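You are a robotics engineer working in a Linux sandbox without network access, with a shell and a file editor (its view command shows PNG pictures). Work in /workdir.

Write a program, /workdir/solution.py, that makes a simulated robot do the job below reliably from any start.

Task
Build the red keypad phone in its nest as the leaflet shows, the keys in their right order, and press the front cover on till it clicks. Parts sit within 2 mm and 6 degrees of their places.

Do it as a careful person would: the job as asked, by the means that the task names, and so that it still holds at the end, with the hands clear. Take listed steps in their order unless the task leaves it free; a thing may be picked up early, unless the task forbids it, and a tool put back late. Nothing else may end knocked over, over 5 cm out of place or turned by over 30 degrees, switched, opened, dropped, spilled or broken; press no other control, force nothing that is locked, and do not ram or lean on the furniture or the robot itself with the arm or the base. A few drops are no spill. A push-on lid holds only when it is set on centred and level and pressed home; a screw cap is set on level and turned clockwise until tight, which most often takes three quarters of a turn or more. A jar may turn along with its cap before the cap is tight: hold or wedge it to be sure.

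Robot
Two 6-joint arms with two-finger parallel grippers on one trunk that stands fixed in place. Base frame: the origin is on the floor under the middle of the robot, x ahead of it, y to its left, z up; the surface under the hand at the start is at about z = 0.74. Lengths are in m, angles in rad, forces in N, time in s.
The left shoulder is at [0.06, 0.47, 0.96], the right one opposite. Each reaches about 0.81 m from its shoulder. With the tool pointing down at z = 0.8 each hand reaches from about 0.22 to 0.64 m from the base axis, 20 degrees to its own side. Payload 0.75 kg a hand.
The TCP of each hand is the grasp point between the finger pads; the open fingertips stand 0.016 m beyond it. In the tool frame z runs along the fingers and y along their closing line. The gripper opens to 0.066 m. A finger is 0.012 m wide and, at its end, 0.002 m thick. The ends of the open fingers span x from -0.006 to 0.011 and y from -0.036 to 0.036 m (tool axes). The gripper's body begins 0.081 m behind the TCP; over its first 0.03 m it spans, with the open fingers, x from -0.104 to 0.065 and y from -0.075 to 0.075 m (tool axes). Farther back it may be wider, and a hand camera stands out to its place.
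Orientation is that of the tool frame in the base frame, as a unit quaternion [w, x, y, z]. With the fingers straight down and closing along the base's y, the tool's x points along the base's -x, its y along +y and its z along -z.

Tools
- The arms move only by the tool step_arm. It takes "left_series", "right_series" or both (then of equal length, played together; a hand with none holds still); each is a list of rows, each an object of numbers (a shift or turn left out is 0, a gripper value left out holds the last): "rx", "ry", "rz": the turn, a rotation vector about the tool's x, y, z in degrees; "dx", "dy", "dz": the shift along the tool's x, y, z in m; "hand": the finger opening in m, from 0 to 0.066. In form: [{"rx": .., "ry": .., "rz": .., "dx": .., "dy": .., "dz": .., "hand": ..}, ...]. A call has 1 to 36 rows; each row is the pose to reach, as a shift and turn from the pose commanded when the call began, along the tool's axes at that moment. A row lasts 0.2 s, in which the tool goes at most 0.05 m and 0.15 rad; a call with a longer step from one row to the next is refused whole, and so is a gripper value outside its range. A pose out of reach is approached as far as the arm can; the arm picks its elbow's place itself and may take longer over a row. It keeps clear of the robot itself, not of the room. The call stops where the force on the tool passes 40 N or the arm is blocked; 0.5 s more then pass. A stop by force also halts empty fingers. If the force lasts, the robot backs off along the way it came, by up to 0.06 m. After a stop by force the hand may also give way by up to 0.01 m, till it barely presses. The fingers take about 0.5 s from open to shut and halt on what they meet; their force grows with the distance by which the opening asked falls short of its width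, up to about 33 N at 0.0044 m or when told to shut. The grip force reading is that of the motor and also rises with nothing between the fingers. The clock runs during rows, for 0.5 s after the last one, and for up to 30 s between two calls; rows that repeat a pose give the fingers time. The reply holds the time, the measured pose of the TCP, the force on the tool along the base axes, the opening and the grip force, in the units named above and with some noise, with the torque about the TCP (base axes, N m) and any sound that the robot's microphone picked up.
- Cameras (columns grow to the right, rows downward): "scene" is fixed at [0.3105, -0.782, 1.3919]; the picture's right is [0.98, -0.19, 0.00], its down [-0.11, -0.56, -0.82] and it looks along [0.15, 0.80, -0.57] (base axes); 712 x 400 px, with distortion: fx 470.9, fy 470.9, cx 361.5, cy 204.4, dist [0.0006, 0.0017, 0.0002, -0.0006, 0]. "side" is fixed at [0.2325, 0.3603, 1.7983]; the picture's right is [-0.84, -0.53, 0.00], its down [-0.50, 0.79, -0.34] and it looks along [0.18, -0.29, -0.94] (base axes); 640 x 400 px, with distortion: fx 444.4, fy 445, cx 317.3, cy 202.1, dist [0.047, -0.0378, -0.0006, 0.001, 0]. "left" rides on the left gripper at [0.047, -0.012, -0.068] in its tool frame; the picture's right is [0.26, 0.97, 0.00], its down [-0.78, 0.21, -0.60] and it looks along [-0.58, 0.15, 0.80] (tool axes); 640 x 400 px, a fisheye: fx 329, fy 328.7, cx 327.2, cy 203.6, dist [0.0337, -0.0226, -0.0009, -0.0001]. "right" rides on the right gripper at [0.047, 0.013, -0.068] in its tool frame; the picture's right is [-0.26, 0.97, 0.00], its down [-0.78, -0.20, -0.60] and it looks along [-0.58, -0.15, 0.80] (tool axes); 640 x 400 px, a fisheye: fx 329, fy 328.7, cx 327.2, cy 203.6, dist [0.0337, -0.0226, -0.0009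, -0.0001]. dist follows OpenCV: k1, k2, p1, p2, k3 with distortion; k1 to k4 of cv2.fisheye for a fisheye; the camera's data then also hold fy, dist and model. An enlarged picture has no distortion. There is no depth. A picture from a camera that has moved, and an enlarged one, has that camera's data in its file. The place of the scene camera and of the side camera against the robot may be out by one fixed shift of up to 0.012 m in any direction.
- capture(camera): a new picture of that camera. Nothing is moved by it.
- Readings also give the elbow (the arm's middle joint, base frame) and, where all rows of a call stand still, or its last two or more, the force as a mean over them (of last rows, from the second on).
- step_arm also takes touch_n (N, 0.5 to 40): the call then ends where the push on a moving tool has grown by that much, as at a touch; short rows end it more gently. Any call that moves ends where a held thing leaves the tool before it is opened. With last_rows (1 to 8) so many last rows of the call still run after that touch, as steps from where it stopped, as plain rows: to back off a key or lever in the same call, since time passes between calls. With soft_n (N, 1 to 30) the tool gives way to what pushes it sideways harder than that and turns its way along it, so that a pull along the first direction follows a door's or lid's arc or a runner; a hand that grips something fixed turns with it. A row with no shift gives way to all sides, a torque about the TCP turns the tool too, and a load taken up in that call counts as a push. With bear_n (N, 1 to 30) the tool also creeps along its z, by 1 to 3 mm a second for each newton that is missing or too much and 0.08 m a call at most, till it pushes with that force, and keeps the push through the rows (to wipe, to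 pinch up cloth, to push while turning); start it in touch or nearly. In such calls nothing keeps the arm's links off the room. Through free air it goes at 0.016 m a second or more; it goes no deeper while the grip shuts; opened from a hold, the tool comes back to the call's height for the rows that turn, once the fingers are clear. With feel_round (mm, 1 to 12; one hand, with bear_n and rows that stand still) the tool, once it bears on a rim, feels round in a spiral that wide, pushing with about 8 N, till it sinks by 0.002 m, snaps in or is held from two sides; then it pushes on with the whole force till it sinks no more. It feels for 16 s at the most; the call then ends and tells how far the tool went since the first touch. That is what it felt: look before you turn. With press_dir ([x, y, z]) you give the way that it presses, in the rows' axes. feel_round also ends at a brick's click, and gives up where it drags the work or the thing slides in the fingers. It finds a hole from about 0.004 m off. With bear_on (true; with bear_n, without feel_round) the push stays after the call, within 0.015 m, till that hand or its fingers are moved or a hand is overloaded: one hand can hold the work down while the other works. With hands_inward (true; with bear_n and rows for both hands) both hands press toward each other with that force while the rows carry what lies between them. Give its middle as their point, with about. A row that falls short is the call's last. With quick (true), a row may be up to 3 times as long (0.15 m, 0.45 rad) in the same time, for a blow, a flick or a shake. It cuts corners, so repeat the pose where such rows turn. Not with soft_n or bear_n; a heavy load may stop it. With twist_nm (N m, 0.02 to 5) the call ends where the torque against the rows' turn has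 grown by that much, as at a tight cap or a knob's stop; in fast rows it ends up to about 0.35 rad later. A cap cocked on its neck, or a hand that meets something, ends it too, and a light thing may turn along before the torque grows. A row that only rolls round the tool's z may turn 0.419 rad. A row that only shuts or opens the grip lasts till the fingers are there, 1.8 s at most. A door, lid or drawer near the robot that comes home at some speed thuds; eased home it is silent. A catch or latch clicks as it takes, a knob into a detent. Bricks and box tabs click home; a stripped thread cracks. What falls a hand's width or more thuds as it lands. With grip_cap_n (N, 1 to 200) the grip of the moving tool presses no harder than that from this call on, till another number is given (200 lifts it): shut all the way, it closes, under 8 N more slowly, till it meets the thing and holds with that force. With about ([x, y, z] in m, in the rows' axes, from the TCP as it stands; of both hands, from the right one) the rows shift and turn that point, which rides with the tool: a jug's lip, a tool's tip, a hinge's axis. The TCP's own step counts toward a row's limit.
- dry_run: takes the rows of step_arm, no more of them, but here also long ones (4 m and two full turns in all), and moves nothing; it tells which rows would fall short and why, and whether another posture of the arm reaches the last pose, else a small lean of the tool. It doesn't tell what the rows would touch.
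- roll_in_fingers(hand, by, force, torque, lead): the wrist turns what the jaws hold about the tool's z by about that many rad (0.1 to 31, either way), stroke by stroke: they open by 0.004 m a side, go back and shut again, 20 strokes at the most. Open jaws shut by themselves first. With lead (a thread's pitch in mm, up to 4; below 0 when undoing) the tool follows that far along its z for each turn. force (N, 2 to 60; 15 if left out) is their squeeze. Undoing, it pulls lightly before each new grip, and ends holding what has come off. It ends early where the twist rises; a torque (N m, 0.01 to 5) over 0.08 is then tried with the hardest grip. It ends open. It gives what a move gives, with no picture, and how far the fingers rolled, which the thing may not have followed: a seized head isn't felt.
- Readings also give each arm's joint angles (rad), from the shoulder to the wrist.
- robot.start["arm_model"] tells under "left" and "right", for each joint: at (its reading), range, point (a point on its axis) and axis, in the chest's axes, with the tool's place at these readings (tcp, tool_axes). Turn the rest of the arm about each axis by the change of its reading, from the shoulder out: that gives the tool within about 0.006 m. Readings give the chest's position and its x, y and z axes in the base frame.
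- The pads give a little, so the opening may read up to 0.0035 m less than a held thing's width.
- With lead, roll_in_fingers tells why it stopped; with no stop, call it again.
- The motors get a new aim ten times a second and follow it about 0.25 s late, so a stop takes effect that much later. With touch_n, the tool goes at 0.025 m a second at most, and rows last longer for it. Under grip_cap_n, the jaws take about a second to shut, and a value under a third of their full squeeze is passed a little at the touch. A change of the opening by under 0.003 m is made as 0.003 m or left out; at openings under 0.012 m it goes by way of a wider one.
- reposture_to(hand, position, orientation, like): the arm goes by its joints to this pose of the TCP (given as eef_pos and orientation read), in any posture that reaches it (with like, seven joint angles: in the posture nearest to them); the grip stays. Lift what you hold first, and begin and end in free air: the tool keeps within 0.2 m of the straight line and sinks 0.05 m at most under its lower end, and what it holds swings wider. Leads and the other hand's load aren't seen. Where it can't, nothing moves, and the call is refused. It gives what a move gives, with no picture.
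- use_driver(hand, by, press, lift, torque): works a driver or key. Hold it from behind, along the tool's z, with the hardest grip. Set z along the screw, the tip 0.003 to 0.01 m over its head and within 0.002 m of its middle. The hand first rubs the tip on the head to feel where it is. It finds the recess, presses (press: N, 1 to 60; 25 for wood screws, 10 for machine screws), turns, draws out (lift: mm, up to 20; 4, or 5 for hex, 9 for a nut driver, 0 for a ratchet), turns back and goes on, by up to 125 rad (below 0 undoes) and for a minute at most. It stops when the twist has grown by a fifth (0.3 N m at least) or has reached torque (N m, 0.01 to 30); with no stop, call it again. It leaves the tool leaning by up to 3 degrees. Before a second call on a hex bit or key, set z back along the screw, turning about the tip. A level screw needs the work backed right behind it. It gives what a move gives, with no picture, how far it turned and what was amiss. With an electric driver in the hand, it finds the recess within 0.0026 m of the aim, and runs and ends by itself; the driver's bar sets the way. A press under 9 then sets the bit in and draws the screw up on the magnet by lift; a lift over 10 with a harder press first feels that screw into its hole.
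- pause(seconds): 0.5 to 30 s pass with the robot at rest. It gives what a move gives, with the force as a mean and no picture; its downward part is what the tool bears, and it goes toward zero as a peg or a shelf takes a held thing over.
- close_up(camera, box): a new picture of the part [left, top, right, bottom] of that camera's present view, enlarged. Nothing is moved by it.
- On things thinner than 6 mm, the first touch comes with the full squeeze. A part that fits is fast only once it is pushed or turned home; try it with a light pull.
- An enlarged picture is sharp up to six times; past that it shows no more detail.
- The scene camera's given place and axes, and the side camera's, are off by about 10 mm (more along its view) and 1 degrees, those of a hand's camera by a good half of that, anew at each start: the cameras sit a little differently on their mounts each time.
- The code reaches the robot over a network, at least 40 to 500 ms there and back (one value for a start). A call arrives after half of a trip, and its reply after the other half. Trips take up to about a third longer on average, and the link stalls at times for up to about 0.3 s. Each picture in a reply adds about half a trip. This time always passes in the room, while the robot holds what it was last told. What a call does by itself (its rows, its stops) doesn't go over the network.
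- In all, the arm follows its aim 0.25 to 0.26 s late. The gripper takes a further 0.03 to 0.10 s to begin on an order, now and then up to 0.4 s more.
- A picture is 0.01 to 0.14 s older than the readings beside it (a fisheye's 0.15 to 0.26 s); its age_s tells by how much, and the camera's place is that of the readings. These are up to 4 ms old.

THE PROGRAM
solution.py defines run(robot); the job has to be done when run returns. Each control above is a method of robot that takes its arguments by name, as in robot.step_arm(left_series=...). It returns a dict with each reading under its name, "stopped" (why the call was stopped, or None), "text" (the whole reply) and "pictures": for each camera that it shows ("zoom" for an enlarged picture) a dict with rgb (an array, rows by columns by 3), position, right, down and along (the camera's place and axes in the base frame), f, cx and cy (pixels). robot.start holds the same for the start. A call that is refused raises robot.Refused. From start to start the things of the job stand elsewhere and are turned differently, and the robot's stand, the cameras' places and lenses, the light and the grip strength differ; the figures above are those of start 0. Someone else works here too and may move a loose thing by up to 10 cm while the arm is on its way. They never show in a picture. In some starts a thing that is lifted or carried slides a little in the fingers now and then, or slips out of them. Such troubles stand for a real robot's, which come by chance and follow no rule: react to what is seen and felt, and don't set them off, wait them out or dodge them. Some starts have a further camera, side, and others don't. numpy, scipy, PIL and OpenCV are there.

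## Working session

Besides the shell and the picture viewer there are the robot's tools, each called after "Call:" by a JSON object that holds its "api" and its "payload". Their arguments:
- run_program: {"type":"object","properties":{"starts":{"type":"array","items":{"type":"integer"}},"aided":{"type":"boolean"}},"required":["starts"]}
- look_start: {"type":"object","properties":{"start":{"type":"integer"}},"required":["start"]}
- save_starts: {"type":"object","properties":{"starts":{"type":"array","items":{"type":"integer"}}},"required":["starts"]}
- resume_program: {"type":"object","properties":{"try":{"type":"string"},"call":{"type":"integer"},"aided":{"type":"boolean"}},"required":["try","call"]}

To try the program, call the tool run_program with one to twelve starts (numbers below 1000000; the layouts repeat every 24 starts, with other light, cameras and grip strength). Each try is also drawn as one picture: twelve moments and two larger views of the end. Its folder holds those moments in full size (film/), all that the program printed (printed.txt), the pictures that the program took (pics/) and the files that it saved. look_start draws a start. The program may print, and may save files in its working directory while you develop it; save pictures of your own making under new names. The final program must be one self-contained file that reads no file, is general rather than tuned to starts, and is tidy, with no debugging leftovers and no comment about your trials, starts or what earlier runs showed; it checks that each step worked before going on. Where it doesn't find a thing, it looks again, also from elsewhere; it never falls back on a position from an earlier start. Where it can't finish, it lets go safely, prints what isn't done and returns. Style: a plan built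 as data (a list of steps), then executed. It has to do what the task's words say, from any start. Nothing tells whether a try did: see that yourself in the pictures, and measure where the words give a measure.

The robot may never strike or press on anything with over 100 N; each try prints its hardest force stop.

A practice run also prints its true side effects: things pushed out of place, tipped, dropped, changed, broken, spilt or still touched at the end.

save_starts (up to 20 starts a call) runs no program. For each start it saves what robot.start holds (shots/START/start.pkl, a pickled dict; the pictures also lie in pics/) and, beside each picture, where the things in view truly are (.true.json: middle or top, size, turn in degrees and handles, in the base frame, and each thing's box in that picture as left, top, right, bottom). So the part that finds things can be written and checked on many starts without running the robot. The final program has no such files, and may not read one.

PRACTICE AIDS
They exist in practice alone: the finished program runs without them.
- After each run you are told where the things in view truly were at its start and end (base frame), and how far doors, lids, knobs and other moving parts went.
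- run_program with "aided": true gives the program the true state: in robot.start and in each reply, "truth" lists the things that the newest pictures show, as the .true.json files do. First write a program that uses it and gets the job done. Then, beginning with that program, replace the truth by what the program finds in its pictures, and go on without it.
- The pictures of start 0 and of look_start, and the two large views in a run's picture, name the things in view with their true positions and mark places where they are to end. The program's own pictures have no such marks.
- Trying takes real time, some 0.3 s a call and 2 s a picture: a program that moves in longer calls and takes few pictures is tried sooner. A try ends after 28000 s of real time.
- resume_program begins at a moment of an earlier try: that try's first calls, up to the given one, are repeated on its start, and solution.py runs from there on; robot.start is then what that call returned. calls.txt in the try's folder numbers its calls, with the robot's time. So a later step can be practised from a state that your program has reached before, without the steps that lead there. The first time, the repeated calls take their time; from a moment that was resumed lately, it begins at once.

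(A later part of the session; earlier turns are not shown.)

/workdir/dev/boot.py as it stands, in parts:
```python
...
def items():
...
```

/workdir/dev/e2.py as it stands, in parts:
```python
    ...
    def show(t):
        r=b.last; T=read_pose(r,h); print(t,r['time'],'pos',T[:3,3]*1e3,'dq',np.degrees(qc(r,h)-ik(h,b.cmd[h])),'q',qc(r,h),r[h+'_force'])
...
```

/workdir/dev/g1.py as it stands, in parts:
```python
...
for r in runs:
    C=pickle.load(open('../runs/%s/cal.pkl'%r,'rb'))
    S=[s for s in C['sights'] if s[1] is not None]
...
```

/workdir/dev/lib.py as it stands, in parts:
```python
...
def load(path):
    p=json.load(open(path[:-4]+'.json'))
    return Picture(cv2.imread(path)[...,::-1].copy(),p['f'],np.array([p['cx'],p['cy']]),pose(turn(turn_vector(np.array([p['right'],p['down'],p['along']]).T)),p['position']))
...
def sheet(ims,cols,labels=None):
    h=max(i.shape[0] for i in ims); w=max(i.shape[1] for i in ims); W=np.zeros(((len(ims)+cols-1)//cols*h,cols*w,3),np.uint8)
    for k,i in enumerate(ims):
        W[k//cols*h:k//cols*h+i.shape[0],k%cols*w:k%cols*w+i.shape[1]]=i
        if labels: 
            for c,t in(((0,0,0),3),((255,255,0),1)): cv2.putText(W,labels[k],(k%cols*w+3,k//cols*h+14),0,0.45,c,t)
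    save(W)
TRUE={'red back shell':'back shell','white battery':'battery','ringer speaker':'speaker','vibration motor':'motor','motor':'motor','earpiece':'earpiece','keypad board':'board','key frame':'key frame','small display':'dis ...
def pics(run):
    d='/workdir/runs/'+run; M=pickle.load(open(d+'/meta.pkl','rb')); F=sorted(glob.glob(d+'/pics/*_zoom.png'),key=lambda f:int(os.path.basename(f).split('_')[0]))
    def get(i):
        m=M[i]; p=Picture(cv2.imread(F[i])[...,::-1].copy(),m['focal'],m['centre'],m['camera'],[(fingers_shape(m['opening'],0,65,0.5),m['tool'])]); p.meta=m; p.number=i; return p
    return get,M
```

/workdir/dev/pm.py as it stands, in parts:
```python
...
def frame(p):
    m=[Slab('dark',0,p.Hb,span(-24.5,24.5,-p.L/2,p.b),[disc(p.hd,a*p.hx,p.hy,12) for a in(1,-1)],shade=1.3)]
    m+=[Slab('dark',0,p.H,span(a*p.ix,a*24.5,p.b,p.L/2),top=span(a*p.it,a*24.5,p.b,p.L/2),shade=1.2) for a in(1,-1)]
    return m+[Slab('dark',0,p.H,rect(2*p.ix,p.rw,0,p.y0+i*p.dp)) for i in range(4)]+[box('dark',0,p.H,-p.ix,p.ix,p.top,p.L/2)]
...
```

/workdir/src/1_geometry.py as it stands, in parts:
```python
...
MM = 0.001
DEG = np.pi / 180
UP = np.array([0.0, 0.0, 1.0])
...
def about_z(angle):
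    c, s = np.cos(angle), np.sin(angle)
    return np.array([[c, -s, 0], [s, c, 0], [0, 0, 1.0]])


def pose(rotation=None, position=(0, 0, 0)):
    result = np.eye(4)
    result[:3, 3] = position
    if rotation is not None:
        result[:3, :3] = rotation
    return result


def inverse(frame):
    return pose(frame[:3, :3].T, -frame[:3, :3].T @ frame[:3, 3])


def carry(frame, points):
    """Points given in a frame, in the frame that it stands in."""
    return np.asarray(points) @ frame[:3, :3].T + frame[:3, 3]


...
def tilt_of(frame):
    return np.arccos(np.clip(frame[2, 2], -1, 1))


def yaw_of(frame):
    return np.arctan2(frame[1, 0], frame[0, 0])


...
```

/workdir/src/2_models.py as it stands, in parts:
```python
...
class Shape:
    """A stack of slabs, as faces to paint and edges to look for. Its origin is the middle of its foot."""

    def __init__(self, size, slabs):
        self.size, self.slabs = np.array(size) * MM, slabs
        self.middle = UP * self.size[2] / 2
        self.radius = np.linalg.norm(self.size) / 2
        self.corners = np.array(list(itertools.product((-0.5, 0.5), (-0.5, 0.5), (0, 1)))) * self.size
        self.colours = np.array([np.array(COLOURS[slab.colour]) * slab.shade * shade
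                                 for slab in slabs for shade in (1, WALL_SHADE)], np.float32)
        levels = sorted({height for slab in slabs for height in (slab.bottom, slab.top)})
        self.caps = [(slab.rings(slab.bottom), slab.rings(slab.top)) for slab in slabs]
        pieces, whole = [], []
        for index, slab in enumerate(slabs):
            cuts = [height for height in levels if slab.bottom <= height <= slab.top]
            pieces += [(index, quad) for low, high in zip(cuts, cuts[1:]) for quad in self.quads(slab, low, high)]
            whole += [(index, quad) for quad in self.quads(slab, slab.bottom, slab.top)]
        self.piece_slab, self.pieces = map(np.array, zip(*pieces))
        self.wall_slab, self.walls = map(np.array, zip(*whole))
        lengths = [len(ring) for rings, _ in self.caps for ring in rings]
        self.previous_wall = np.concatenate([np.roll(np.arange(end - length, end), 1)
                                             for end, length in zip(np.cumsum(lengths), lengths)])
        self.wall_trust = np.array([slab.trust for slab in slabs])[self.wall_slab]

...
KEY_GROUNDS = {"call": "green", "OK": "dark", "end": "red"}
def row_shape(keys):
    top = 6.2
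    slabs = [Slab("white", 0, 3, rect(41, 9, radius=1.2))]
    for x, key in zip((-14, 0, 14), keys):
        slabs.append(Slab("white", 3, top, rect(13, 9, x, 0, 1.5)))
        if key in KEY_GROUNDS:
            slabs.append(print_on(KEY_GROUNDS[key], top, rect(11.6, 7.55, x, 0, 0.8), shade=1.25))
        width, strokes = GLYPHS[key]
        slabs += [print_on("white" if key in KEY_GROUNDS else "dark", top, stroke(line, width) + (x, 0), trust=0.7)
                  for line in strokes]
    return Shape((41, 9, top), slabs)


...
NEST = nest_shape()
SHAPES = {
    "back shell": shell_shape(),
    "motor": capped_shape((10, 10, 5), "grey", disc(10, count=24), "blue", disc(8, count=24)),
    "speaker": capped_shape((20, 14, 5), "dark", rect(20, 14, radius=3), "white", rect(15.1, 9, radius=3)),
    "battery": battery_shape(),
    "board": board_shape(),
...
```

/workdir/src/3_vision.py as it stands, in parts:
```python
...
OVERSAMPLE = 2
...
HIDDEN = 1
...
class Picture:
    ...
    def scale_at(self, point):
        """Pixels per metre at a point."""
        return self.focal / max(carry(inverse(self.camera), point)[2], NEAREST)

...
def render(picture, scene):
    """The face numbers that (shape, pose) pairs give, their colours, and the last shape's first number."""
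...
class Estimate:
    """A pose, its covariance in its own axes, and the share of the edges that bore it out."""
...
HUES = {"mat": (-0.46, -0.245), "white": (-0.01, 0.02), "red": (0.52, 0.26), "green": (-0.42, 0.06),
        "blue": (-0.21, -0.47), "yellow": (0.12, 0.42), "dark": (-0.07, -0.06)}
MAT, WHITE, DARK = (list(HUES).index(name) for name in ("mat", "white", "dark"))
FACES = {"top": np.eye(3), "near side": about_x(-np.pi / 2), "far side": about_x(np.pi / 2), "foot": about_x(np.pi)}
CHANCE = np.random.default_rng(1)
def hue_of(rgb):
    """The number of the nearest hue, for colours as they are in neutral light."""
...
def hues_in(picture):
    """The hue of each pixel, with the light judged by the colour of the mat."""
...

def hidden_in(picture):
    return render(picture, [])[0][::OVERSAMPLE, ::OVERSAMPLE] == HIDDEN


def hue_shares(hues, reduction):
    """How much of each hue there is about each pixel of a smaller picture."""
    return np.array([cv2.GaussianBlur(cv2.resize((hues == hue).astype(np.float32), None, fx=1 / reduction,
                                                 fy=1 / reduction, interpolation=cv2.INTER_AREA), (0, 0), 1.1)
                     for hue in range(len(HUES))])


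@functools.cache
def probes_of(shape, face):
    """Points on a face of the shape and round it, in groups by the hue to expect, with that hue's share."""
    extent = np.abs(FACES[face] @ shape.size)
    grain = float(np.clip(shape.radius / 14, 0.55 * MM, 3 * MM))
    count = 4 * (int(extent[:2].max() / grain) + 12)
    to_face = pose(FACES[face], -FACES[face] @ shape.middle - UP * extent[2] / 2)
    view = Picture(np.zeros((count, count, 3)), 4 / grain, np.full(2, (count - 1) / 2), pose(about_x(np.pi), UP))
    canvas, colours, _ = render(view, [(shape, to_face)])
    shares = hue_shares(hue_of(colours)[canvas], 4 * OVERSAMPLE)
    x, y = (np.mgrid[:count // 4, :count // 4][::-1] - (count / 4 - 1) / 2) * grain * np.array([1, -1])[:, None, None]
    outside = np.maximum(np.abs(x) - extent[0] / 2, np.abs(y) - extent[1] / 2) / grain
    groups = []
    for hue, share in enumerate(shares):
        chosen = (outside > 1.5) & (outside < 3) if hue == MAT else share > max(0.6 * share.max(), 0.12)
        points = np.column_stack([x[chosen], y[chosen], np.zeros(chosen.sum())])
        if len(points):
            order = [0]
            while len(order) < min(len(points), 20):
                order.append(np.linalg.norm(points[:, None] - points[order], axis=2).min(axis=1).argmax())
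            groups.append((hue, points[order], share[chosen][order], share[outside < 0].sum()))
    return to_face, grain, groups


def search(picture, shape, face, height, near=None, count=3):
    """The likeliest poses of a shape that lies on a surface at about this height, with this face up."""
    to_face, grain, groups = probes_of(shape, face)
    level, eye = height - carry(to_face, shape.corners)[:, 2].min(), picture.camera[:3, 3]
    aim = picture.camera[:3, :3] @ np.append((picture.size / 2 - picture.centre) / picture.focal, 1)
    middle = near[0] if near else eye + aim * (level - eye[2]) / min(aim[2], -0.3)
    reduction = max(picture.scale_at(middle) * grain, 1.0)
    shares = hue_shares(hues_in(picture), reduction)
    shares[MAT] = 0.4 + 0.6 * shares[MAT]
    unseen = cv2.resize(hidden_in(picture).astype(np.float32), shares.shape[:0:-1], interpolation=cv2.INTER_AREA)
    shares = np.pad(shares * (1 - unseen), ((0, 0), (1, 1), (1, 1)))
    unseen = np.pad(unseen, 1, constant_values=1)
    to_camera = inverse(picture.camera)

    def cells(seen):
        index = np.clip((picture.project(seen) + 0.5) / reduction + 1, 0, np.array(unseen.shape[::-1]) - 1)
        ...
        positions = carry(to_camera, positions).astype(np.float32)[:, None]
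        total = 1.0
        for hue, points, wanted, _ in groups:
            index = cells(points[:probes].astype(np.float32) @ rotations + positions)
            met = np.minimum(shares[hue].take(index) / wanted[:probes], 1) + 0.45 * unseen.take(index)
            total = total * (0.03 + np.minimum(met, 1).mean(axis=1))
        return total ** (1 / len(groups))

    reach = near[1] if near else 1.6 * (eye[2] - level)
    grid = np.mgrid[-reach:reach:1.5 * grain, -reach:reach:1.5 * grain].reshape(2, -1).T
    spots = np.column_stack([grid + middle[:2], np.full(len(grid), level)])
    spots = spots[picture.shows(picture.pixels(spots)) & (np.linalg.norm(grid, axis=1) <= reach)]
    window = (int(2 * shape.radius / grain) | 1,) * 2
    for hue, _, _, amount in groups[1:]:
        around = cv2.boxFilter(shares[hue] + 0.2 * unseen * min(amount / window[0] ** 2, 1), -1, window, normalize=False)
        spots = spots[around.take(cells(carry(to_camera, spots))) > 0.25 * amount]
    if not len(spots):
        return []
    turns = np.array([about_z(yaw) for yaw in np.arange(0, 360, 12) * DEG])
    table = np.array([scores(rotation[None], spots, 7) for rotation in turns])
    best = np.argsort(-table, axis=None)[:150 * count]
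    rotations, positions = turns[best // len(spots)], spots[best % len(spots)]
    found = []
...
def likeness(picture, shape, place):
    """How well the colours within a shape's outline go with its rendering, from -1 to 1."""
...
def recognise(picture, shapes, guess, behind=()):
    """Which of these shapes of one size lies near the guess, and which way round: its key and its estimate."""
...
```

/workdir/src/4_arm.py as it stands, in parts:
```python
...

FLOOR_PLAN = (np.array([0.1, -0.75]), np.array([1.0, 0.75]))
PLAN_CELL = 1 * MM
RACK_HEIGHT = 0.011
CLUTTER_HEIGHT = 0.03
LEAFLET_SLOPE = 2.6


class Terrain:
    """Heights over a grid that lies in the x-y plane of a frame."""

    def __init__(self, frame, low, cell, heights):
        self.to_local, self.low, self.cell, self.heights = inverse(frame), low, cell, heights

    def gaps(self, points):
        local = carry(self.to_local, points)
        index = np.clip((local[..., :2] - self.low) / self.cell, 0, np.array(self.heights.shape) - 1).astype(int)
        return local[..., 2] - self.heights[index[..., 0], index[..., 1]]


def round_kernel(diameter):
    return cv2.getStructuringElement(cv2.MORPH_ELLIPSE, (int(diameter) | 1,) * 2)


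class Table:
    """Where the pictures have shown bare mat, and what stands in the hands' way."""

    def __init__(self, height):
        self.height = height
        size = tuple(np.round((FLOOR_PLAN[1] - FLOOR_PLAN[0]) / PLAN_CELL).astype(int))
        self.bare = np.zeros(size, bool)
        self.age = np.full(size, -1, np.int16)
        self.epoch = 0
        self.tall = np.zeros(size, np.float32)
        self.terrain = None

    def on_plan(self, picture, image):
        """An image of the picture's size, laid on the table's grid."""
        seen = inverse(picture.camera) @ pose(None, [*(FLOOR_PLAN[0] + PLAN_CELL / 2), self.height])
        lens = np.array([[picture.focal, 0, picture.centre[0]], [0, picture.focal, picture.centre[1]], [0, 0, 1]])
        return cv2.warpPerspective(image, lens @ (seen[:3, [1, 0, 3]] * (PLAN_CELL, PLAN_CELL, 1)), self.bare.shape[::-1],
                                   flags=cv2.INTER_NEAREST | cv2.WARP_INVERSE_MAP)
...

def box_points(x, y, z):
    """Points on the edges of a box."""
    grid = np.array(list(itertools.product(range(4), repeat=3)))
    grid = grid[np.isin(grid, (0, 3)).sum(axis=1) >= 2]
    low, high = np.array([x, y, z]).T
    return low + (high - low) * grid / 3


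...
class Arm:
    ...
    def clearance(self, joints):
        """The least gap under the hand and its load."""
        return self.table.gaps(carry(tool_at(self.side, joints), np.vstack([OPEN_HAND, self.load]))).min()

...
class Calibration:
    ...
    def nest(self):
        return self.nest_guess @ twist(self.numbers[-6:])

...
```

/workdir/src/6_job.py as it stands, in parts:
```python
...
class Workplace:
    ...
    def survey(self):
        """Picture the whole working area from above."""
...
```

View /workdir/dev/v.png

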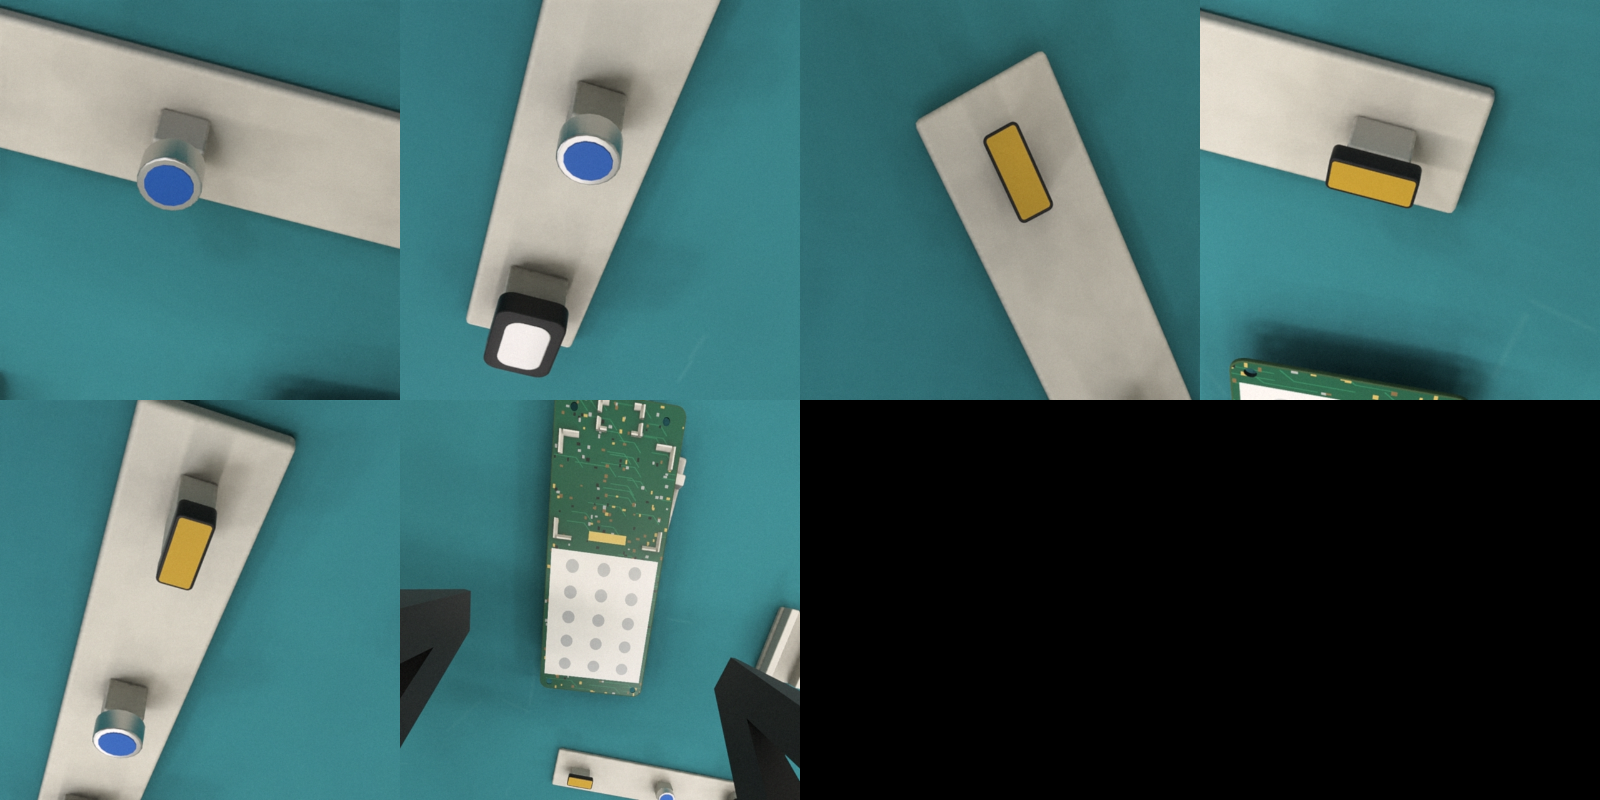

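```bash
cd /workdir; export OMP_NUM_THREADS=1 OPENBLAS_NUM_THREADS=1; python - <<'E'
p='/workdir/src/3_vision.py'; s=open(p).read()
old=s[s.index("def hue_shares"):s.index("@functools.cache")]
new='''def hue_shares(hues, rgb, reduction):
    """How much of each hue there is about each pixel of a smaller picture; last, how much of a dark spot on white."""
    def reduced(image):
        return cv2.GaussianBlur(cv2.resize(np.float32(image), None, fx=1 / reduction, fy=1 / reduction,
                                           interpolation=cv2.INTER_AREA), (0, 0), 1.1)

    shares, light = [reduced(hues == hue) for hue in range(len(HUES))], reduced(rgb[..., 0]) + 30
    xx, xy, yy = (cv2.Sobel(light, -1, 2 - k, k) / light for k in range(3))
    return np.array(shares + [np.clip((xx + yy) / 2 - np.hypot((xx - yy) / 2, xy), 0, 0.3) * 6 * shares[WHITE]])


'''
s=s.replace(old,new)
s=s.replace("shares = hue_shares(hue_of(colours)[canvas], 4 * OVERSAMPLE)","shares = hue_shares(hue_of(colours)[canvas], colours[canvas], 4 * OVERSAMPLE)")
s=s.replace("shares = hue_shares(hues_in(picture), reduction)","shares = hue_shares(hues_in(picture), picture.rgb, reduction)")
s=s.replace("def search(picture, shape, face, height, near=None, count=3):","def search(picture, shape, face, height, allowed=None, count=3):")
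s=s.replace("middle = near[0] if near else eye + aim * (level - eye[2]) / min(aim[2], -0.3)","middle = eye + aim * (level - eye[2]) / min(aim[2], -0.3)")
s=s.replace("    reach = near[1] if near else 1.6 * (eye[2] - level)\n","    reach = 1.6 * (eye[2] - level)\n")
s=s.replace("""    window = (int(2 * shape.radius / grain) | 1,) * 2
""","""    spots = spots[allowed(spots)] if allowed else spots
    window = (int(2 * shape.radius / grain) | 1,) * 2
""")
s=s.replace("""    for hue, _, _, amount in groups[1:]:
        around""","""    for hue, _, _, amount in groups[1:]:
        around""")
s=s.replace("""def hidden_in(picture):
    return render(picture, [])[0][::OVERSAMPLE, ::OVERSAMPLE] == HIDDEN
""","""def hidden_in(picture):
    return render(picture, [])[0][::OVERSAMPLE, ::OVERSAMPLE] == HIDDEN
""")
open(p,'w').write(s)

p='/workdir/src/4_arm.py'; s=open(p).read()
a=s.index("FLOOR_PLAN = "); b=s.index("def box_points")
s=s[:a]+'''FLOOR_PLAN = (np.array([0.1, -0.75]), np.array([1.0, 0.75]))
PLAN_CELL = 1 * MM
RACK_HEIGHT = 0.011
LEAFLET_SLOPE = 2.6


class Terrain:
    """Heights over a grid that lies in the x-y plane of a frame."""

    def __init__(self, frame, low, cell, heights):
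        self.to_local, self.low, self.cell, self.heights = inverse(frame), low, cell, heights

    def cells(self, points):
        local = carry(self.to_local, points)
        index = np.clip((local[..., :2] - self.low) / self.cell, 0, np.array(self.heights.shape) - 1).astype(int)
        return (index[..., 0], index[..., 1]), local[..., 2]

    def at(self, points):
        return self.heights[self.cells(points)[0]]

    def gaps(self, points):
        index, heights = self.cells(points)
        return heights - self.heights[index]

    def add_box(self, shape, place):
        grid = np.meshgrid(*(np.linspace(-0.5, 0.5, 2 + int(size / self.cell * 1.5)) * size for size in shape.size))
        index, heights = self.cells(carry(place, np.reshape(grid, (3, -1)).T + shape.middle))
        np.maximum.at(self.heights, index, heights)


def relief_of(frame, scene):
    """The heights of (shape, pose) pairs that lie level in a frame, in fine detail."""
    cell, low = 0.2 * MM, np.array([-0.056, -0.091])
    heights = np.full(np.round(-2 * low / cell).astype(int), -1, np.float32)
    layers = []
    for shape, place in scene:
        for slab in shape.slabs:
            levels = [slab.top] if slab.top_outline is None else np.linspace(slab.bottom, slab.top, 5)
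            layers += [[carry(inverse(frame) @ place, ring) for ring in slab.rings(level)] for level in levels]
    for rings in sorted(layers, key=lambda rings: rings[0][:, 2].mean()):
        cv2.fillPoly(heights, [np.int32(np.round(((ring[:, :2] - low) / cell - 0.5) * 16)[:, ::-1]) for ring in rings],
                     float(rings[0][:, 2].mean()), cv2.LINE_8, 4)
    return Terrain(frame, low, cell, heights)


def widened(mask, width):
    return cv2.dilate(np.uint8(mask), np.ones((2 * round(width / PLAN_CELL) + 1,) * 2, np.uint8)) > 0


class Table:
    """Where the pictures have shown bare mat, and what stands in the hands' way."""

    def __init__(self, height):
        self.height = height
        size = tuple(np.round((FLOOR_PLAN[1] - FLOOR_PLAN[0]) / PLAN_CELL).astype(int))
        self.bare, self.seen, self.nest = (np.zeros(size, bool) for _ in range(3))
        self.leaflet = np.zeros(size, np.float32)
        self.clutter = self.terrain(np.full(size, 0.03, np.float32))

    def terrain(self, heights):
        return Terrain(pose(None, UP * self.height), FLOOR_PLAN[0], PLAN_CELL, heights)

    def footprint(self, shape, place):
        mask = np.zeros(self.bare.shape, np.uint8)
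        cells = np.int32((carry(place, shape.corners)[:, :2] - FLOOR_PLAN[0]) / PLAN_CELL)
        return cv2.fillConvexPoly(mask, cv2.convexHull(cells[:, ::-1].copy()), 1) > 0

    def note(self, picture, steepest=50 * DEG):
        """Mat once seen stays bare, unless a thing shows up well away from all known things."""
        rows, columns = np.ogrid[:picture.size[1], :picture.size[0]]
        right, down = (columns - picture.centre[0]) / picture.focal, (rows - picture.centre[1]) / picture.focal
        slopes = -picture.camera[2, :3]
        steep = slopes[0] * right + slopes[1] * down + slopes[2] > np.cos(steepest) * np.sqrt(right ** 2 + down ** 2 + 1)
        marks = np.uint8((1 + (hues_in(picture) == MAT)) * (steep & ~hidden_in(picture)))
        seen = inverse(picture.camera) @ pose(None, [*(FLOOR_PLAN[0] + PLAN_CELL / 2), self.height])
        lens = np.array([[picture.focal, 0, picture.centre[0]], [0, picture.focal, picture.centre[1]], [0, 0, 1]])
        marks = cv2.warpPerspective(marks, lens @ (seen[:3, [1, 0, 3]] * (PLAN_CELL, PLAN_CELL, 1)),
                                    self.bare.shape[::-1], flags=cv2.INTER_NEAREST | cv2.WARP_INVERSE_MAP)
        covered = marks == 1
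        new = cv2.erode(np.uint8(covered & ~widened(~self.bare, 0.016)), np.ones((3, 3), np.uint8))
        self.bare = (self.bare | (marks == 2)) & ~(covered & widened(new, 0.018))
        self.seen |= marks > 0

    def find_leaflet(self, nest):
        """Whatever covers a wide area beyond the nest's middle is taken to rise steeply from its near edge."""
        self.nest = self.footprint(NEST, nest)
        covered = np.uint8(~self.bare & self.seen & ~widened(self.nest, 0.02))[::4, ::4].copy()
        covered[:int((nest[0, 3] - FLOOR_PLAN[0][0]) / PLAN_CELL / 4)] = 0
        wide = cv2.morphologyEx(covered, cv2.MORPH_OPEN, np.ones((13, 41), np.uint8))
        behind = np.cumsum(np.maximum.accumulate(cv2.dilate(wide, np.ones((3, 9), np.uint8)), axis=0), axis=0)
        self.leaflet = cv2.resize(np.float32(behind * 4 * PLAN_CELL * LEAFLET_SLOPE), self.bare.shape[::-1],
                                  interpolation=cv2.INTER_NEAREST)
        self.furnish([])

    def ground(self, things):
        """The heights of everything but the nest, given the (shape, pose) pairs of the loose parts."""
        racks = cv2.GaussianBlur(np.float32(~self.bare & ~widened(self.nest, 0.006)), (0, 0), 1.0)
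        ground = self.terrain(np.maximum(np.clip(racks * 1.4 - 0.2, 0, 1) * np.float32(RACK_HEIGHT), self.leaflet))
        for shape, place in things:
            ground.add_box(shape, place)
        return ground

    def furnish(self, things):
        """Set the heights that moves through free air keep away from."""
        heights = np.maximum(self.ground(things).heights, (self.nest | ~self.seen) * np.float32(0.024))
        self.clutter = self.terrain(cv2.dilate(heights, np.ones((17, 17), np.uint8)))

    def may_hold_part(self, taken, with_nest=False):
        """A test for points at which a part may lie, apart from these (shape, pose) pairs."""
        covered = ~self.bare & self.seen & ~widened(self.nest, 0.005)
        covered[:int((PLATFORM_EDGE - FLOOR_PLAN[0][0]) / PLAN_CELL)] = False
        mask = (widened(covered & (self.leaflet == 0), 0.012) & (self.leaflet < 0.02)) | (self.nest & with_nest)
        for shape, place in taken:
            mask &= ~self.footprint(shape, place)
        return self.terrain(mask).at


'''+s[b:]
s=s.replace("LEAFLET_SLOPE = 2.6\n","LEAFLET_SLOPE = 2.6\nPLATFORM_EDGE = 0.2\n")
s=s.replace("return self.table.gaps(carry(","return self.table.clutter.gaps(carry(")
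open(p,'w').write(s)
E
cat > src/5_finding.py <<'E'


# ---------------------------------------------------------------- finding parts

DIGIT_ROWS = tuple(name for name in SHAPES if name.startswith("row "))
SYMMETRY = {"motor": 360, "speaker": 2, "earpiece": 2}
LEAST_SCORE = 0.45
LEAST_LIKENESS = {"back shell": 0.4, "key frame": 0.5}


def family_of(name):
    """The parts that look like this one but for their print."""
    return {other: SHAPES[other] for other in (DIGIT_ROWS if name in DIGIT_ROWS else [name])}


def face_up(place):
    return max(FACES, key=lambda face: place[2, :3] @ FACES[face][2])


def squared_up(name, estimate, like):
    """Of the poses in which a symmetric part looks the same, the one that is turned most like another."""
    step = 2 * np.pi / SYMMETRY.get(name, 1)
    spin = about_z(np.round(yaw_of(inverse(estimate.pose) @ like) / step) * step)
    both = np.kron(np.eye(2), spin)
    return Estimate(estimate.pose @ pose(spin), both.T @ estimate.covariance @ both, estimate.score)


def convincing(picture, name, estimate, height):
    """How well the picture bears out a part that rests on or near the table: above 0 if it does."""
    shape = SHAPES[name]
    above = carry(estimate.pose, shape.corners)[:, 2].min() - height
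    if estimate.score < LEAST_SCORE or not -0.012 < above < 0.035:
        return 0.0
    if face_up(estimate.pose) != "top":
        return estimate.score - 0.55
    alike = likeness(picture, shape, estimate.pose)
    return estimate.score * alike if alike > LEAST_LIKENESS.get(name, 0.68) else 0.0


def find_in(pictures, family, face, height, allowed):
    """The convincing sightings of a family's members, the best first."""
    shape = next(iter(family.values()))
    guesses = [(guess, picture) for picture in pictures
               for guess in search(picture, shape, face, height + 0.004, allowed, 1 + 2 * len(family))]
    guesses.sort(key=lambda pair: -pair[0].score)
    sightings = []
    for guess, picture in guesses[:6 + 8 * len(family)]:
        if sum(np.linalg.norm((seen.pose - guess.pose)[:2, 3]) < 0.004 for _, _, seen in sightings) < 2:
            name, seen = recognise(picture, family, guess)
            sightings.append((convincing(picture, name, seen, height), name, seen))
    return sorted((sighting for sighting in sightings if sighting[0] > 0), key=lambda sighting: -sighting[0])


def find_parts(pictures, names, known, table, with_nest=False):
    """The estimates of those of the named parts that the pictures show. A row's name is a guess if its keys are hidden."""
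    found = {}
    for face, name in itertools.product(FACES, sorted(names, key=lambda name: -SHAPES[name].radius)):
        if name in found or (face != "top" and SHAPES[name].radius > 0.025):
            continue
        allowed = table.may_hold_part([(SHAPES[other], seen.pose) for other, seen in {**known, **found}.items()], with_nest)
        family = family_of(name) if face == "top" else {name: SHAPES[name]}
        for _, member, seen in find_in(pictures, family, face, table.height, allowed):
            if member in names and member not in found and allowed(carry(seen.pose, SHAPES[member].middle)):
                found[member] = seen
    return found
E
cd dev; cat > s1.py <<'E'
from lib import *
L=pickle.load(open('layouts.pkl','rb'))
for r in sys.argv[1:]:
    get,M=pics(r); P=[get(i) for i in pickle.load(open('../runs/%s/survey.pkl'%r,'rb'))]
    C=pickle.load(open('../runs/%s/cal.pkl'%r,'rb'))
    T={TRUE[t['name']]:t for t in L[int(r.split('start')[1])%24].values()}
    t0=time.process_time()
    tb=Table(C['nest'][2,3])
    for p in P: tb.note(p)
    tb.find_leaflet(C['nest']); t1=time.process_time()
    F=find_parts(P,list(SHAPES),{},tb)
    print(r,'%.1f %.1f'%(t1-t0,time.process_time()-t1),'missing',[n for n in SHAPES if n not in F])
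    print('  ',' | '.join('%s %s %.2f %s t%d/%d'%(k[-5:],face_up(e.pose)[:4].replace('top',''),e.score,str(np.round((carry(e.pose,SHAPES[k].middle)-T[k]['centre'])*1e3).astype(int)).replace(' ',''),tilt_of(e.pose)/DEG,T[k]['tilt']) for k,e in F.items()))
E
python s1.py 017_start0 017_start8 017_start5 017_start9 017_start10 016_start12
```

```text
017_start0 0.4 34.9 missing ['key frame']
   cover  0.55 [620] t0/0 | shell  0.93 [7-1-3] t1/0 | board  0.65 [330] t14/15 | ttery  0.94 [43-1] t0/0 | splay  0.98 [64-2] t0/0 | l row  0.70 [611] t25/24 | w 789  0.79 [52-3] t2/0 | w 456  0.81 [617] t9/0 | eaker  0.98 [107-8] t1/0 | piece  0.95 [-16-7] t4/0 | motor  0.63 [33-11] t9/0 | w 123 foot 0.86 [832] t176/0 | w *0# foot 0.65 [104841] t175/25
017_start8 0.4 28.5 missing []
   cover  0.71 [630] t0/0 | shell  0.70 [34-4] t0/0 | board  0.80 [44-1] t6/7 | frame  0.74 [62-1] t0/0 | ttery  0.97 [63-1] t0/0 | splay  0.97 [640] t17/17 | l row  0.85 [73-1] t5/0 | w 456  0.91 [621] t1/0 | w 123  0.90 [610] t0/0 | w 789  0.74 [630] t1/0 | eaker  0.97 [95-8] t1/0 | piece  0.59 [43-4] t28/54 | motor  0.63 [30-10] t8/0 | w *0# foot 0.87 [611] t177/0
017_start5 0.4 48.5 missing []
   cover  0.75 [2-5-4] t2/0 | shell  0.87 [4-6-4] t0/0 | board  0.72 [7-50] t6/7 | frame  0.91 [4-6-3] t0/0 | ttery  0.95 [6-5-3] t0/0 | splay  0.95 [4-5-6] t22/22 | l row  0.78 [4-8-4] t4/0 | eaker  0.96 [5-5-6] t4/0 | piece  0.78 [13-6-9] t4/0 | motor  0.59 [4-2-13] t5/0 | w 123 near 0.58 [188-304] t118/0 | w 456 foot 0.90 [-233-20] t176/90 | w 789 foot 0.69 [125391] t161/30 | w *0# foot 0.72 [46-128] t165/0
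017_start9 0.4 52.1 missing []
   cover  0.89 [-2-41] t1/0 | shell  0.78 [0-6-3] t0/0 | board  0.76 [3-4-1] t12/13 | frame  0.90 [-1-2-1] t0/0 | ttery  0.88 [2-4-2] t0/0 | splay  0.95 [-1-1-2] t25/25 | w 789  0.88 [-2-3-1] t22/23 | eaker  0.97 [5-4-4] t0/0 | piece  0.94 [-3-2-9] t6/0 | motor  0.58 [2-4-9] t9/0 | l row foot 0.99 [80-550] t179/0 | w 123 foot 0.98 [-1-3-2] t176/0 | w 456 foot 0.85 [-1273313] t161/180 | w *0# foot 0.85 [1446414] t158/23
017_start10 0.4 40.9 missing []
   cover  0.69 [4-2-1] t0/0 | shell  0.85 [3-2-3] t0/0 | board  0.69 [6-2-1] t13/13 | frame  0.85 [5-20] t0/0 | ttery  0.95 [5-11] t0/0 | splay  0.96 [5-21] t19/17 | l row  0.73 [0-1-9] t22/27 | w 456  0.83 [4-12] t1/0 | w 789  0.80 [3-1-3] t18/20 | eaker  0.96 [8-4-6] t1/0 | motor  0.59 [3-3-9] t6/0 | piece near 0.72 [-57-4589] t69/163 | w 123 foot 0.98 [4-1-1] t179/0 | w *0# foot 0.84 [4-20] t177/0
016_start12 0.4 48.9 missing []
   cover  0.84 [-3-7-6] t0/0 | shell  0.76 [4-4-4] t1/0 | board  0.79 [4-72] t1/0 | frame  0.72 [1-9-1] t0/0 | ttery  0.96 [2-7-1] t0/0 | splay  0.96 [2-10-3] t20/20 | l row  0.87 [-4-8-2] t3/0 | w 789  0.92 [1-6-1] t1/0 | eaker  0.95 [8-11-9] t3/0 | piece  0.94 [-5-6-12] t6/0 | motor  0.55 [1-9-13] t5/0 | w 123 foot 0.97 [276-68-5] t174/0 | w 456 foot 0.97 [-27752-2] t178/0 | w *0# foot 0.90 [0-70] t174/0
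```

```bash
cd /workdir/dev; export OMP_NUM_THREADS=1 OPENBLAS_NUM_THREADS=1; cat > s2.py <<'E'
from lib import *
L=pickle.load(open('layouts.pkl','rb'))
for r in sys.argv[1:]:
    get,M=pics(r); P=[get(i) for i in pickle.load(open('../runs/%s/survey.pkl'%r,'rb'))]
    C=pickle.load(open('../runs/%s/cal.pkl'%r,'rb'))
    T={TRUE[t['name']]:t for t in L[int(r.split('start')[1])%24].values()}
    tb=Table(C['nest'][2,3])
    for p in P: tb.note(p)
    tb.find_leaflet(C['nest']); al=tb.may_hold_part([])
    fam=family_of('row 123')
    G=sorted([(g,p) for p in P for g in search(p,SHAPES['row 123'],'top',tb.height+.004,al,9)],key=lambda c:-c[0].score)
    print(r,len(G),[round(G[i][0].score,2) for i in (0,10,30)])
    for n in fam:
        out=[]
        for i,(g,p) in enumerate(G):
            if np.linalg.norm((g.pose[:3,3]-T[n]['centre'])[:2])<0.014 and len(out)<4:
                k,e=recognise(p,fam,g); out.append('#%d p%d %.2f %s %.2f %.2f'%(i,p.number,g.score,k[-3:],e.score,likeness(p,fam[k],e.pose)))
        print('  ',n,T[n]['tilt'],out)
print([(h,len(p),w.round(2)[:3],round(a,1)) for h,p,w,a in probes_of(SHAPES['row 123'],'top')[2]])
E
python s2.py 017_start0 017_start5 017_start9  016_start12
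```

```text
017_start0 144 [0.85, 0.82, 0.8]
   row 123 0 ['#131 p31 0.58 *0# 0.16 0.16', '#133 p31 0.58 789 0.18 0.23', '#134 p31 0.58 *0# 0.19 0.22']
   row 456 0 ['#2 p35 0.84 456 0.75 0.88', '#3 p35 0.84 456 0.74 0.88', '#9 p34 0.83 456 0.77 0.85']
   row 789 0 ['#6 p35 0.83 789 0.78 0.92', '#27 p35 0.81 789 0.12 0.19', '#35 p35 0.79 456 0.10 0.25', '#36 p35 0.79 123 0.12 0.10']
   row *0# 25 ['#1 p32 0.84 *0# 0.26 0.22', '#4 p35 0.84 *0# 0.21 0.22', '#24 p32 0.81 456 0.21 0.36', '#31 p35 0.80 *0# 0.09 0.14']
017_start5 162 [0.9, 0.83, 0.8]
   row 123 0 ['#7 p32 0.85 123 0.21 0.18', '#8 p32 0.84 *0# 0.09 0.14', '#30 p31 0.80 789 0.12 0.26', '#35 p36 0.79 456 0.15 0.23']
   row 456 90 []
   row 789 30 []
   row *0# 0 []
017_start9 153 [0.84, 0.81, 0.78]
   row 123 0 ['#44 p32 0.77 *0# 0.41 0.38', '#81 p32 0.71 *0# 0.40 0.43']
   row 456 180 []
   row 789 23 ['#17 p34 0.80 789 0.86 0.88', '#30 p35 0.78 *0# 0.20 0.21', '#33 p35 0.78 123 0.43 0.62', '#39 p34 0.77 789 0.38 0.15']
   row *0# 23 ['#38 p36 0.77 *0# 0.31 0.41', '#45 p36 0.76 *0# 0.30 0.42', '#57 p36 0.75 *0# 0.28 0.51', '#73 p36 0.73 123 0.05 0.17']
016_start12 162 [0.87, 0.82, 0.8]
   row 123 0 []
   row 456 0 []
   row 789 0 ['#1 p31 0.86 789 0.91 0.90', '#116 p31 0.67 123 0.53 0.42']
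   row *0# 0 ['#112 p31 0.68 *0# 0.92 0.91', '#126 p31 0.66 789 0.27 0.26']
[(0, 20, array([1.  , 1.  , 0.96], dtype=float32), np.float32(16.9)), (1, 20, array([0.71, 0.67, 0.63], dtype=float32), np.float32(102.9)), (6, 20, array([0.25, 0.35, 0.39], dtype=float32), np.float32(15.2)), (7, 2, array([0.31, 0.39], dtype=float32), np.float32(0.7))]
```

```bash
cd /workdir/dev; export OMP_NUM_THREADS=1 OPENBLAS_NUM_THREADS=1; cat > t.py <<'E'
from lib import *
ims=[]
for r,n in [('017_start0',32),('017_start0',35),('017_start9',36),('016_start12',31)]:
    get,M=pics(r); p=get(n)
    red=p.focal/0.22*1.5e-3
    f=lambda im,s:cv2.GaussianBlur(cv2.resize(np.float32(im),None,fx=1/red,fy=1/red,interpolation=cv2.INTER_AREA),(0,0),s)
    light=f(p.rgb[...,0],1.0)+30; w=f(hues_in(p)==WHITE,1.5)
    xx,xy,yy=(cv2.Sobel(light,-1,2-k,k)/light for k in range(3))
    sp=np.clip((xx+yy)/2-np.hypot((xx-yy)/2,xy),0,1)
    up=lambda a:cv2.resize(np.uint8(np.clip(np.dstack([a]*3),0,255)),(460,460),interpolation=cv2.INTER_CUBIC)
    ims+= [cv2.resize(p.rgb,(460,460),interpolation=cv2.INTER_AREA),up(sp*(w>0.5)*1500)]
sheet(ims,4)
E
python t.py
```

```text
(no output)
```

View /workdir/dev/v.png

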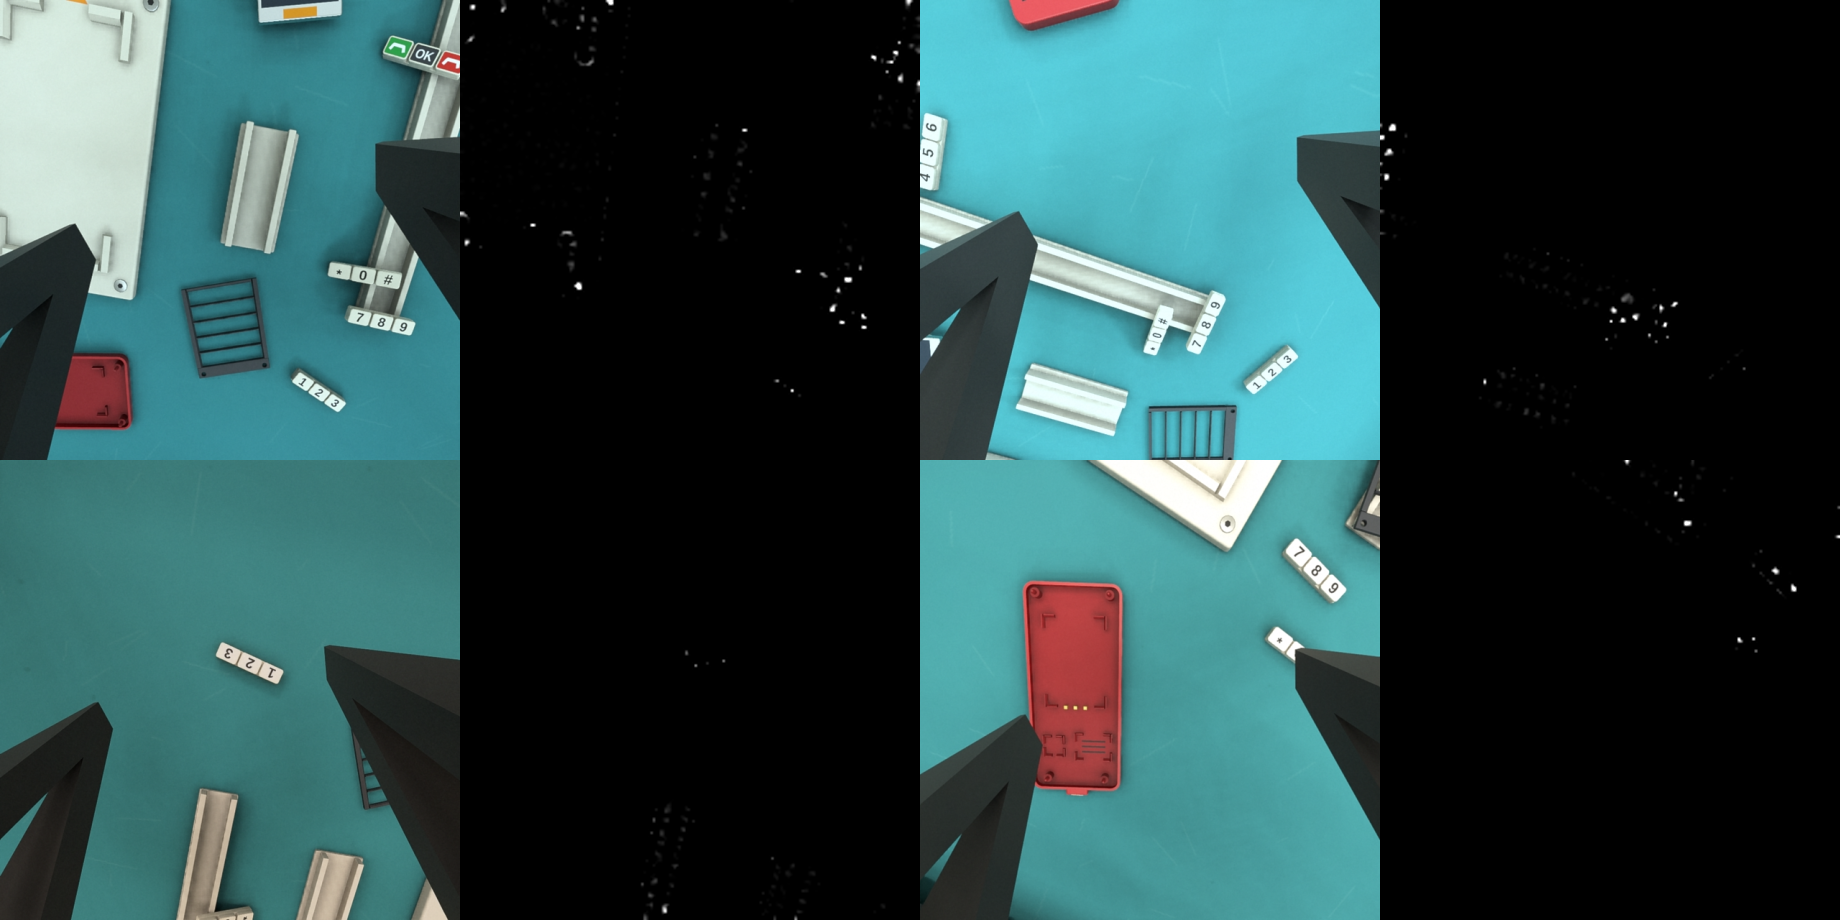

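```bash
cd /workdir; export OMP_NUM_THREADS=1 OPENBLAS_NUM_THREADS=1; python - <<'E'
p='/workdir/src/3_vision.py'; s=open(p).read()
old=s[s.index("def hue_shares"):s.index("@functools.cache")]
new='''def with_ink(hues, rgb, scale):
    """The hues, with a spot of ink for each small dark mark that white encloses."""
    light, hues = np.uint8(rgb[..., 0]), hues.copy()
    brightest = cv2.dilate(light, np.ones((int(4 * MM * scale) | 1,) * 2, np.uint8))
    stats = cv2.connectedComponentsWithStats(np.uint8((light < 0.7 * brightest) | (brightest < 100)), connectivity=4)[2]
    for left, top, width, height, _ in stats[1:]:
        if 1.7 * MM < max(width, height) / scale < 7.5 * MM:
            cv2.circle(hues, (int(left + width // 2), int(top + height // 2)), int(3.2 * MM * scale), INK, -1)
    return hues


def hue_shares(hues, reduction):
    """How much of each hue there is about each pixel of a smaller picture."""
    return np.array([cv2.GaussianBlur(cv2.resize((hues == hue).astype(np.float32), None, fx=1 / reduction,
                                                 fy=1 / reduction, interpolation=cv2.INTER_AREA), (0, 0), 1.1)
                     for hue in range(INK + 1)])


'''
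s=s.replace(old,new)
s=s.replace("shares = hue_shares(hue_of(colours)[canvas], colours[canvas], 4 * OVERSAMPLE)",
"""hues = hue_of(colours)[canvas]
    shares = hue_shares(with_ink(hues, colours[canvas], 4 * OVERSAMPLE / grain) if shape.lettered else hues, 4 * OVERSAMPLE)""")
s=s.replace("shares = hue_shares(hues_in(picture), picture.rgb, reduction)",
"""hues = with_ink(hues_in(picture), picture.rgb, picture.scale_at(middle)) if shape.lettered else hues_in(picture)
    shares = hue_shares(hues, reduction)""")
s=s.replace('''FACES = {''','''INK = len(HUES)
FACES = {''')
open(p,'w').write(s)
p='/workdir/src/2_models.py'; s=open(p).read()
s=s.replace("""    def __init__(self, size, slabs):
        self.size, self.slabs = np.array(size) * MM, slabs""","""    def __init__(self, size, slabs, lettered=False):
        self.size, self.slabs, self.lettered = np.array(size) * MM, slabs, lettered""")
s=s.replace("return Shape((41, 9, top), slabs)","return Shape((41, 9, top), slabs, lettered=keys[0] not in KEY_GROUNDS)")
open(p,'w').write(s)
E
cd dev; python s2.py 017_start0 017_start5 017_start9  016_start12
```

```text
017_start0 126 [0.98, 0.94, 0.82]
   row 123 0 ['#0 p32 0.98 123 0.90 0.83', '#2 p32 0.97 123 0.90 0.84', '#3 p31 0.97 123 0.93 0.92', '#5 p31 0.96 123 0.91 0.92']
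   row 456 0 ['#1 p34 0.97 456 0.74 0.84', '#4 p34 0.96 456 0.78 0.87', '#6 p34 0.95 456 0.68 0.81', '#18 p35 0.88 456 0.73 0.88']
   row 789 0 ['#7 p32 0.95 789 0.86 0.87', '#8 p32 0.95 789 0.86 0.87', '#11 p35 0.92 789 0.79 0.92', '#12 p35 0.92 789 0.79 0.92']
   row *0# 25 ['#16 p32 0.88 *0# 0.85 0.78', '#17 p32 0.88 *0# 0.84 0.80', '#20 p35 0.87 *0# 0.64 0.67', '#24 p35 0.85 *0# 0.66 0.69']
017_start5 135 [0.98, 0.86, 0.8]
   row 123 0 ['#4 p32 0.90 123 0.81 0.86', '#5 p32 0.90 123 0.82 0.86', '#13 p36 0.85 123 0.73 0.94', '#14 p36 0.85 123 0.74 0.94']
   row 456 90 ['#101 p34 0.62 123 0.12 0.21']
   row 789 30 ['#6 p32 0.89 789 0.65 0.73', '#7 p32 0.88 789 0.53 0.71', '#8 p35 0.88 789 0.65 0.73', '#9 p35 0.86 789 0.66 0.74']
   row *0# 0 ['#0 p36 0.98 *0# 0.90 0.92', '#1 p36 0.98 *0# 0.90 0.92', '#2 p32 0.98 *0# 0.90 0.83', '#3 p32 0.97 *0# 0.90 0.84']
017_start9 108 [1.0, 0.87, 0.79]
   row 123 0 ['#0 p36 1.00 123 0.91 0.86', '#1 p36 1.00 123 0.91 0.86', '#9 p32 0.87 123 0.84 0.86', '#10 p32 0.87 123 0.84 0.85']
   row 456 180 []
   row 789 23 ['#4 p34 0.91 789 0.90 0.89', '#6 p34 0.91 789 0.91 0.88', '#7 p35 0.88 789 0.77 0.89', '#8 p35 0.87 789 0.76 0.86']
   row *0# 23 ['#2 p35 0.92 *0# 0.71 0.85', '#3 p35 0.92 *0# 0.71 0.84', '#5 p35 0.91 *0# 0.73 0.87']
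016_start12 126 [1.0, 0.98, 0.82]
   row 123 0 ['#0 p36 1.00 123 0.95 0.89', '#3 p36 1.00 123 0.95 0.89', '#13 p32 0.96 123 0.90 0.84', '#16 p32 0.95 123 0.91 0.85']
   row 456 0 ['#1 p34 1.00 456 0.93 0.85', '#2 p34 1.00 456 0.93 0.86', '#15 p35 0.95 456 0.88 0.85', '#18 p35 0.94 456 0.88 0.85']
   row 789 0 ['#4 p32 1.00 789 0.95 0.86', '#5 p32 0.99 789 0.94 0.86', '#6 p36 0.98 789 0.93 0.88', '#9 p31 0.98 789 0.91 0.90']
   row *0# 0 ['#7 p36 0.98 *0# 0.92 0.89', '#8 p36 0.98 *0# 0.91 0.90', '#12 p32 0.96 *0# 0.91 0.87', '#14 p32 0.96 *0# 0.92 0.86']
[(0, 20, array([1.  , 1.  , 0.96], dtype=float32), np.float32(16.9)), (1, 20, array([0.67, 0.64, 0.64], dtype=float32), np.float32(83.8)), (7, 20, array([0.57, 0.47, 0.67], dtype=float32), np.float32(33.8))]
```

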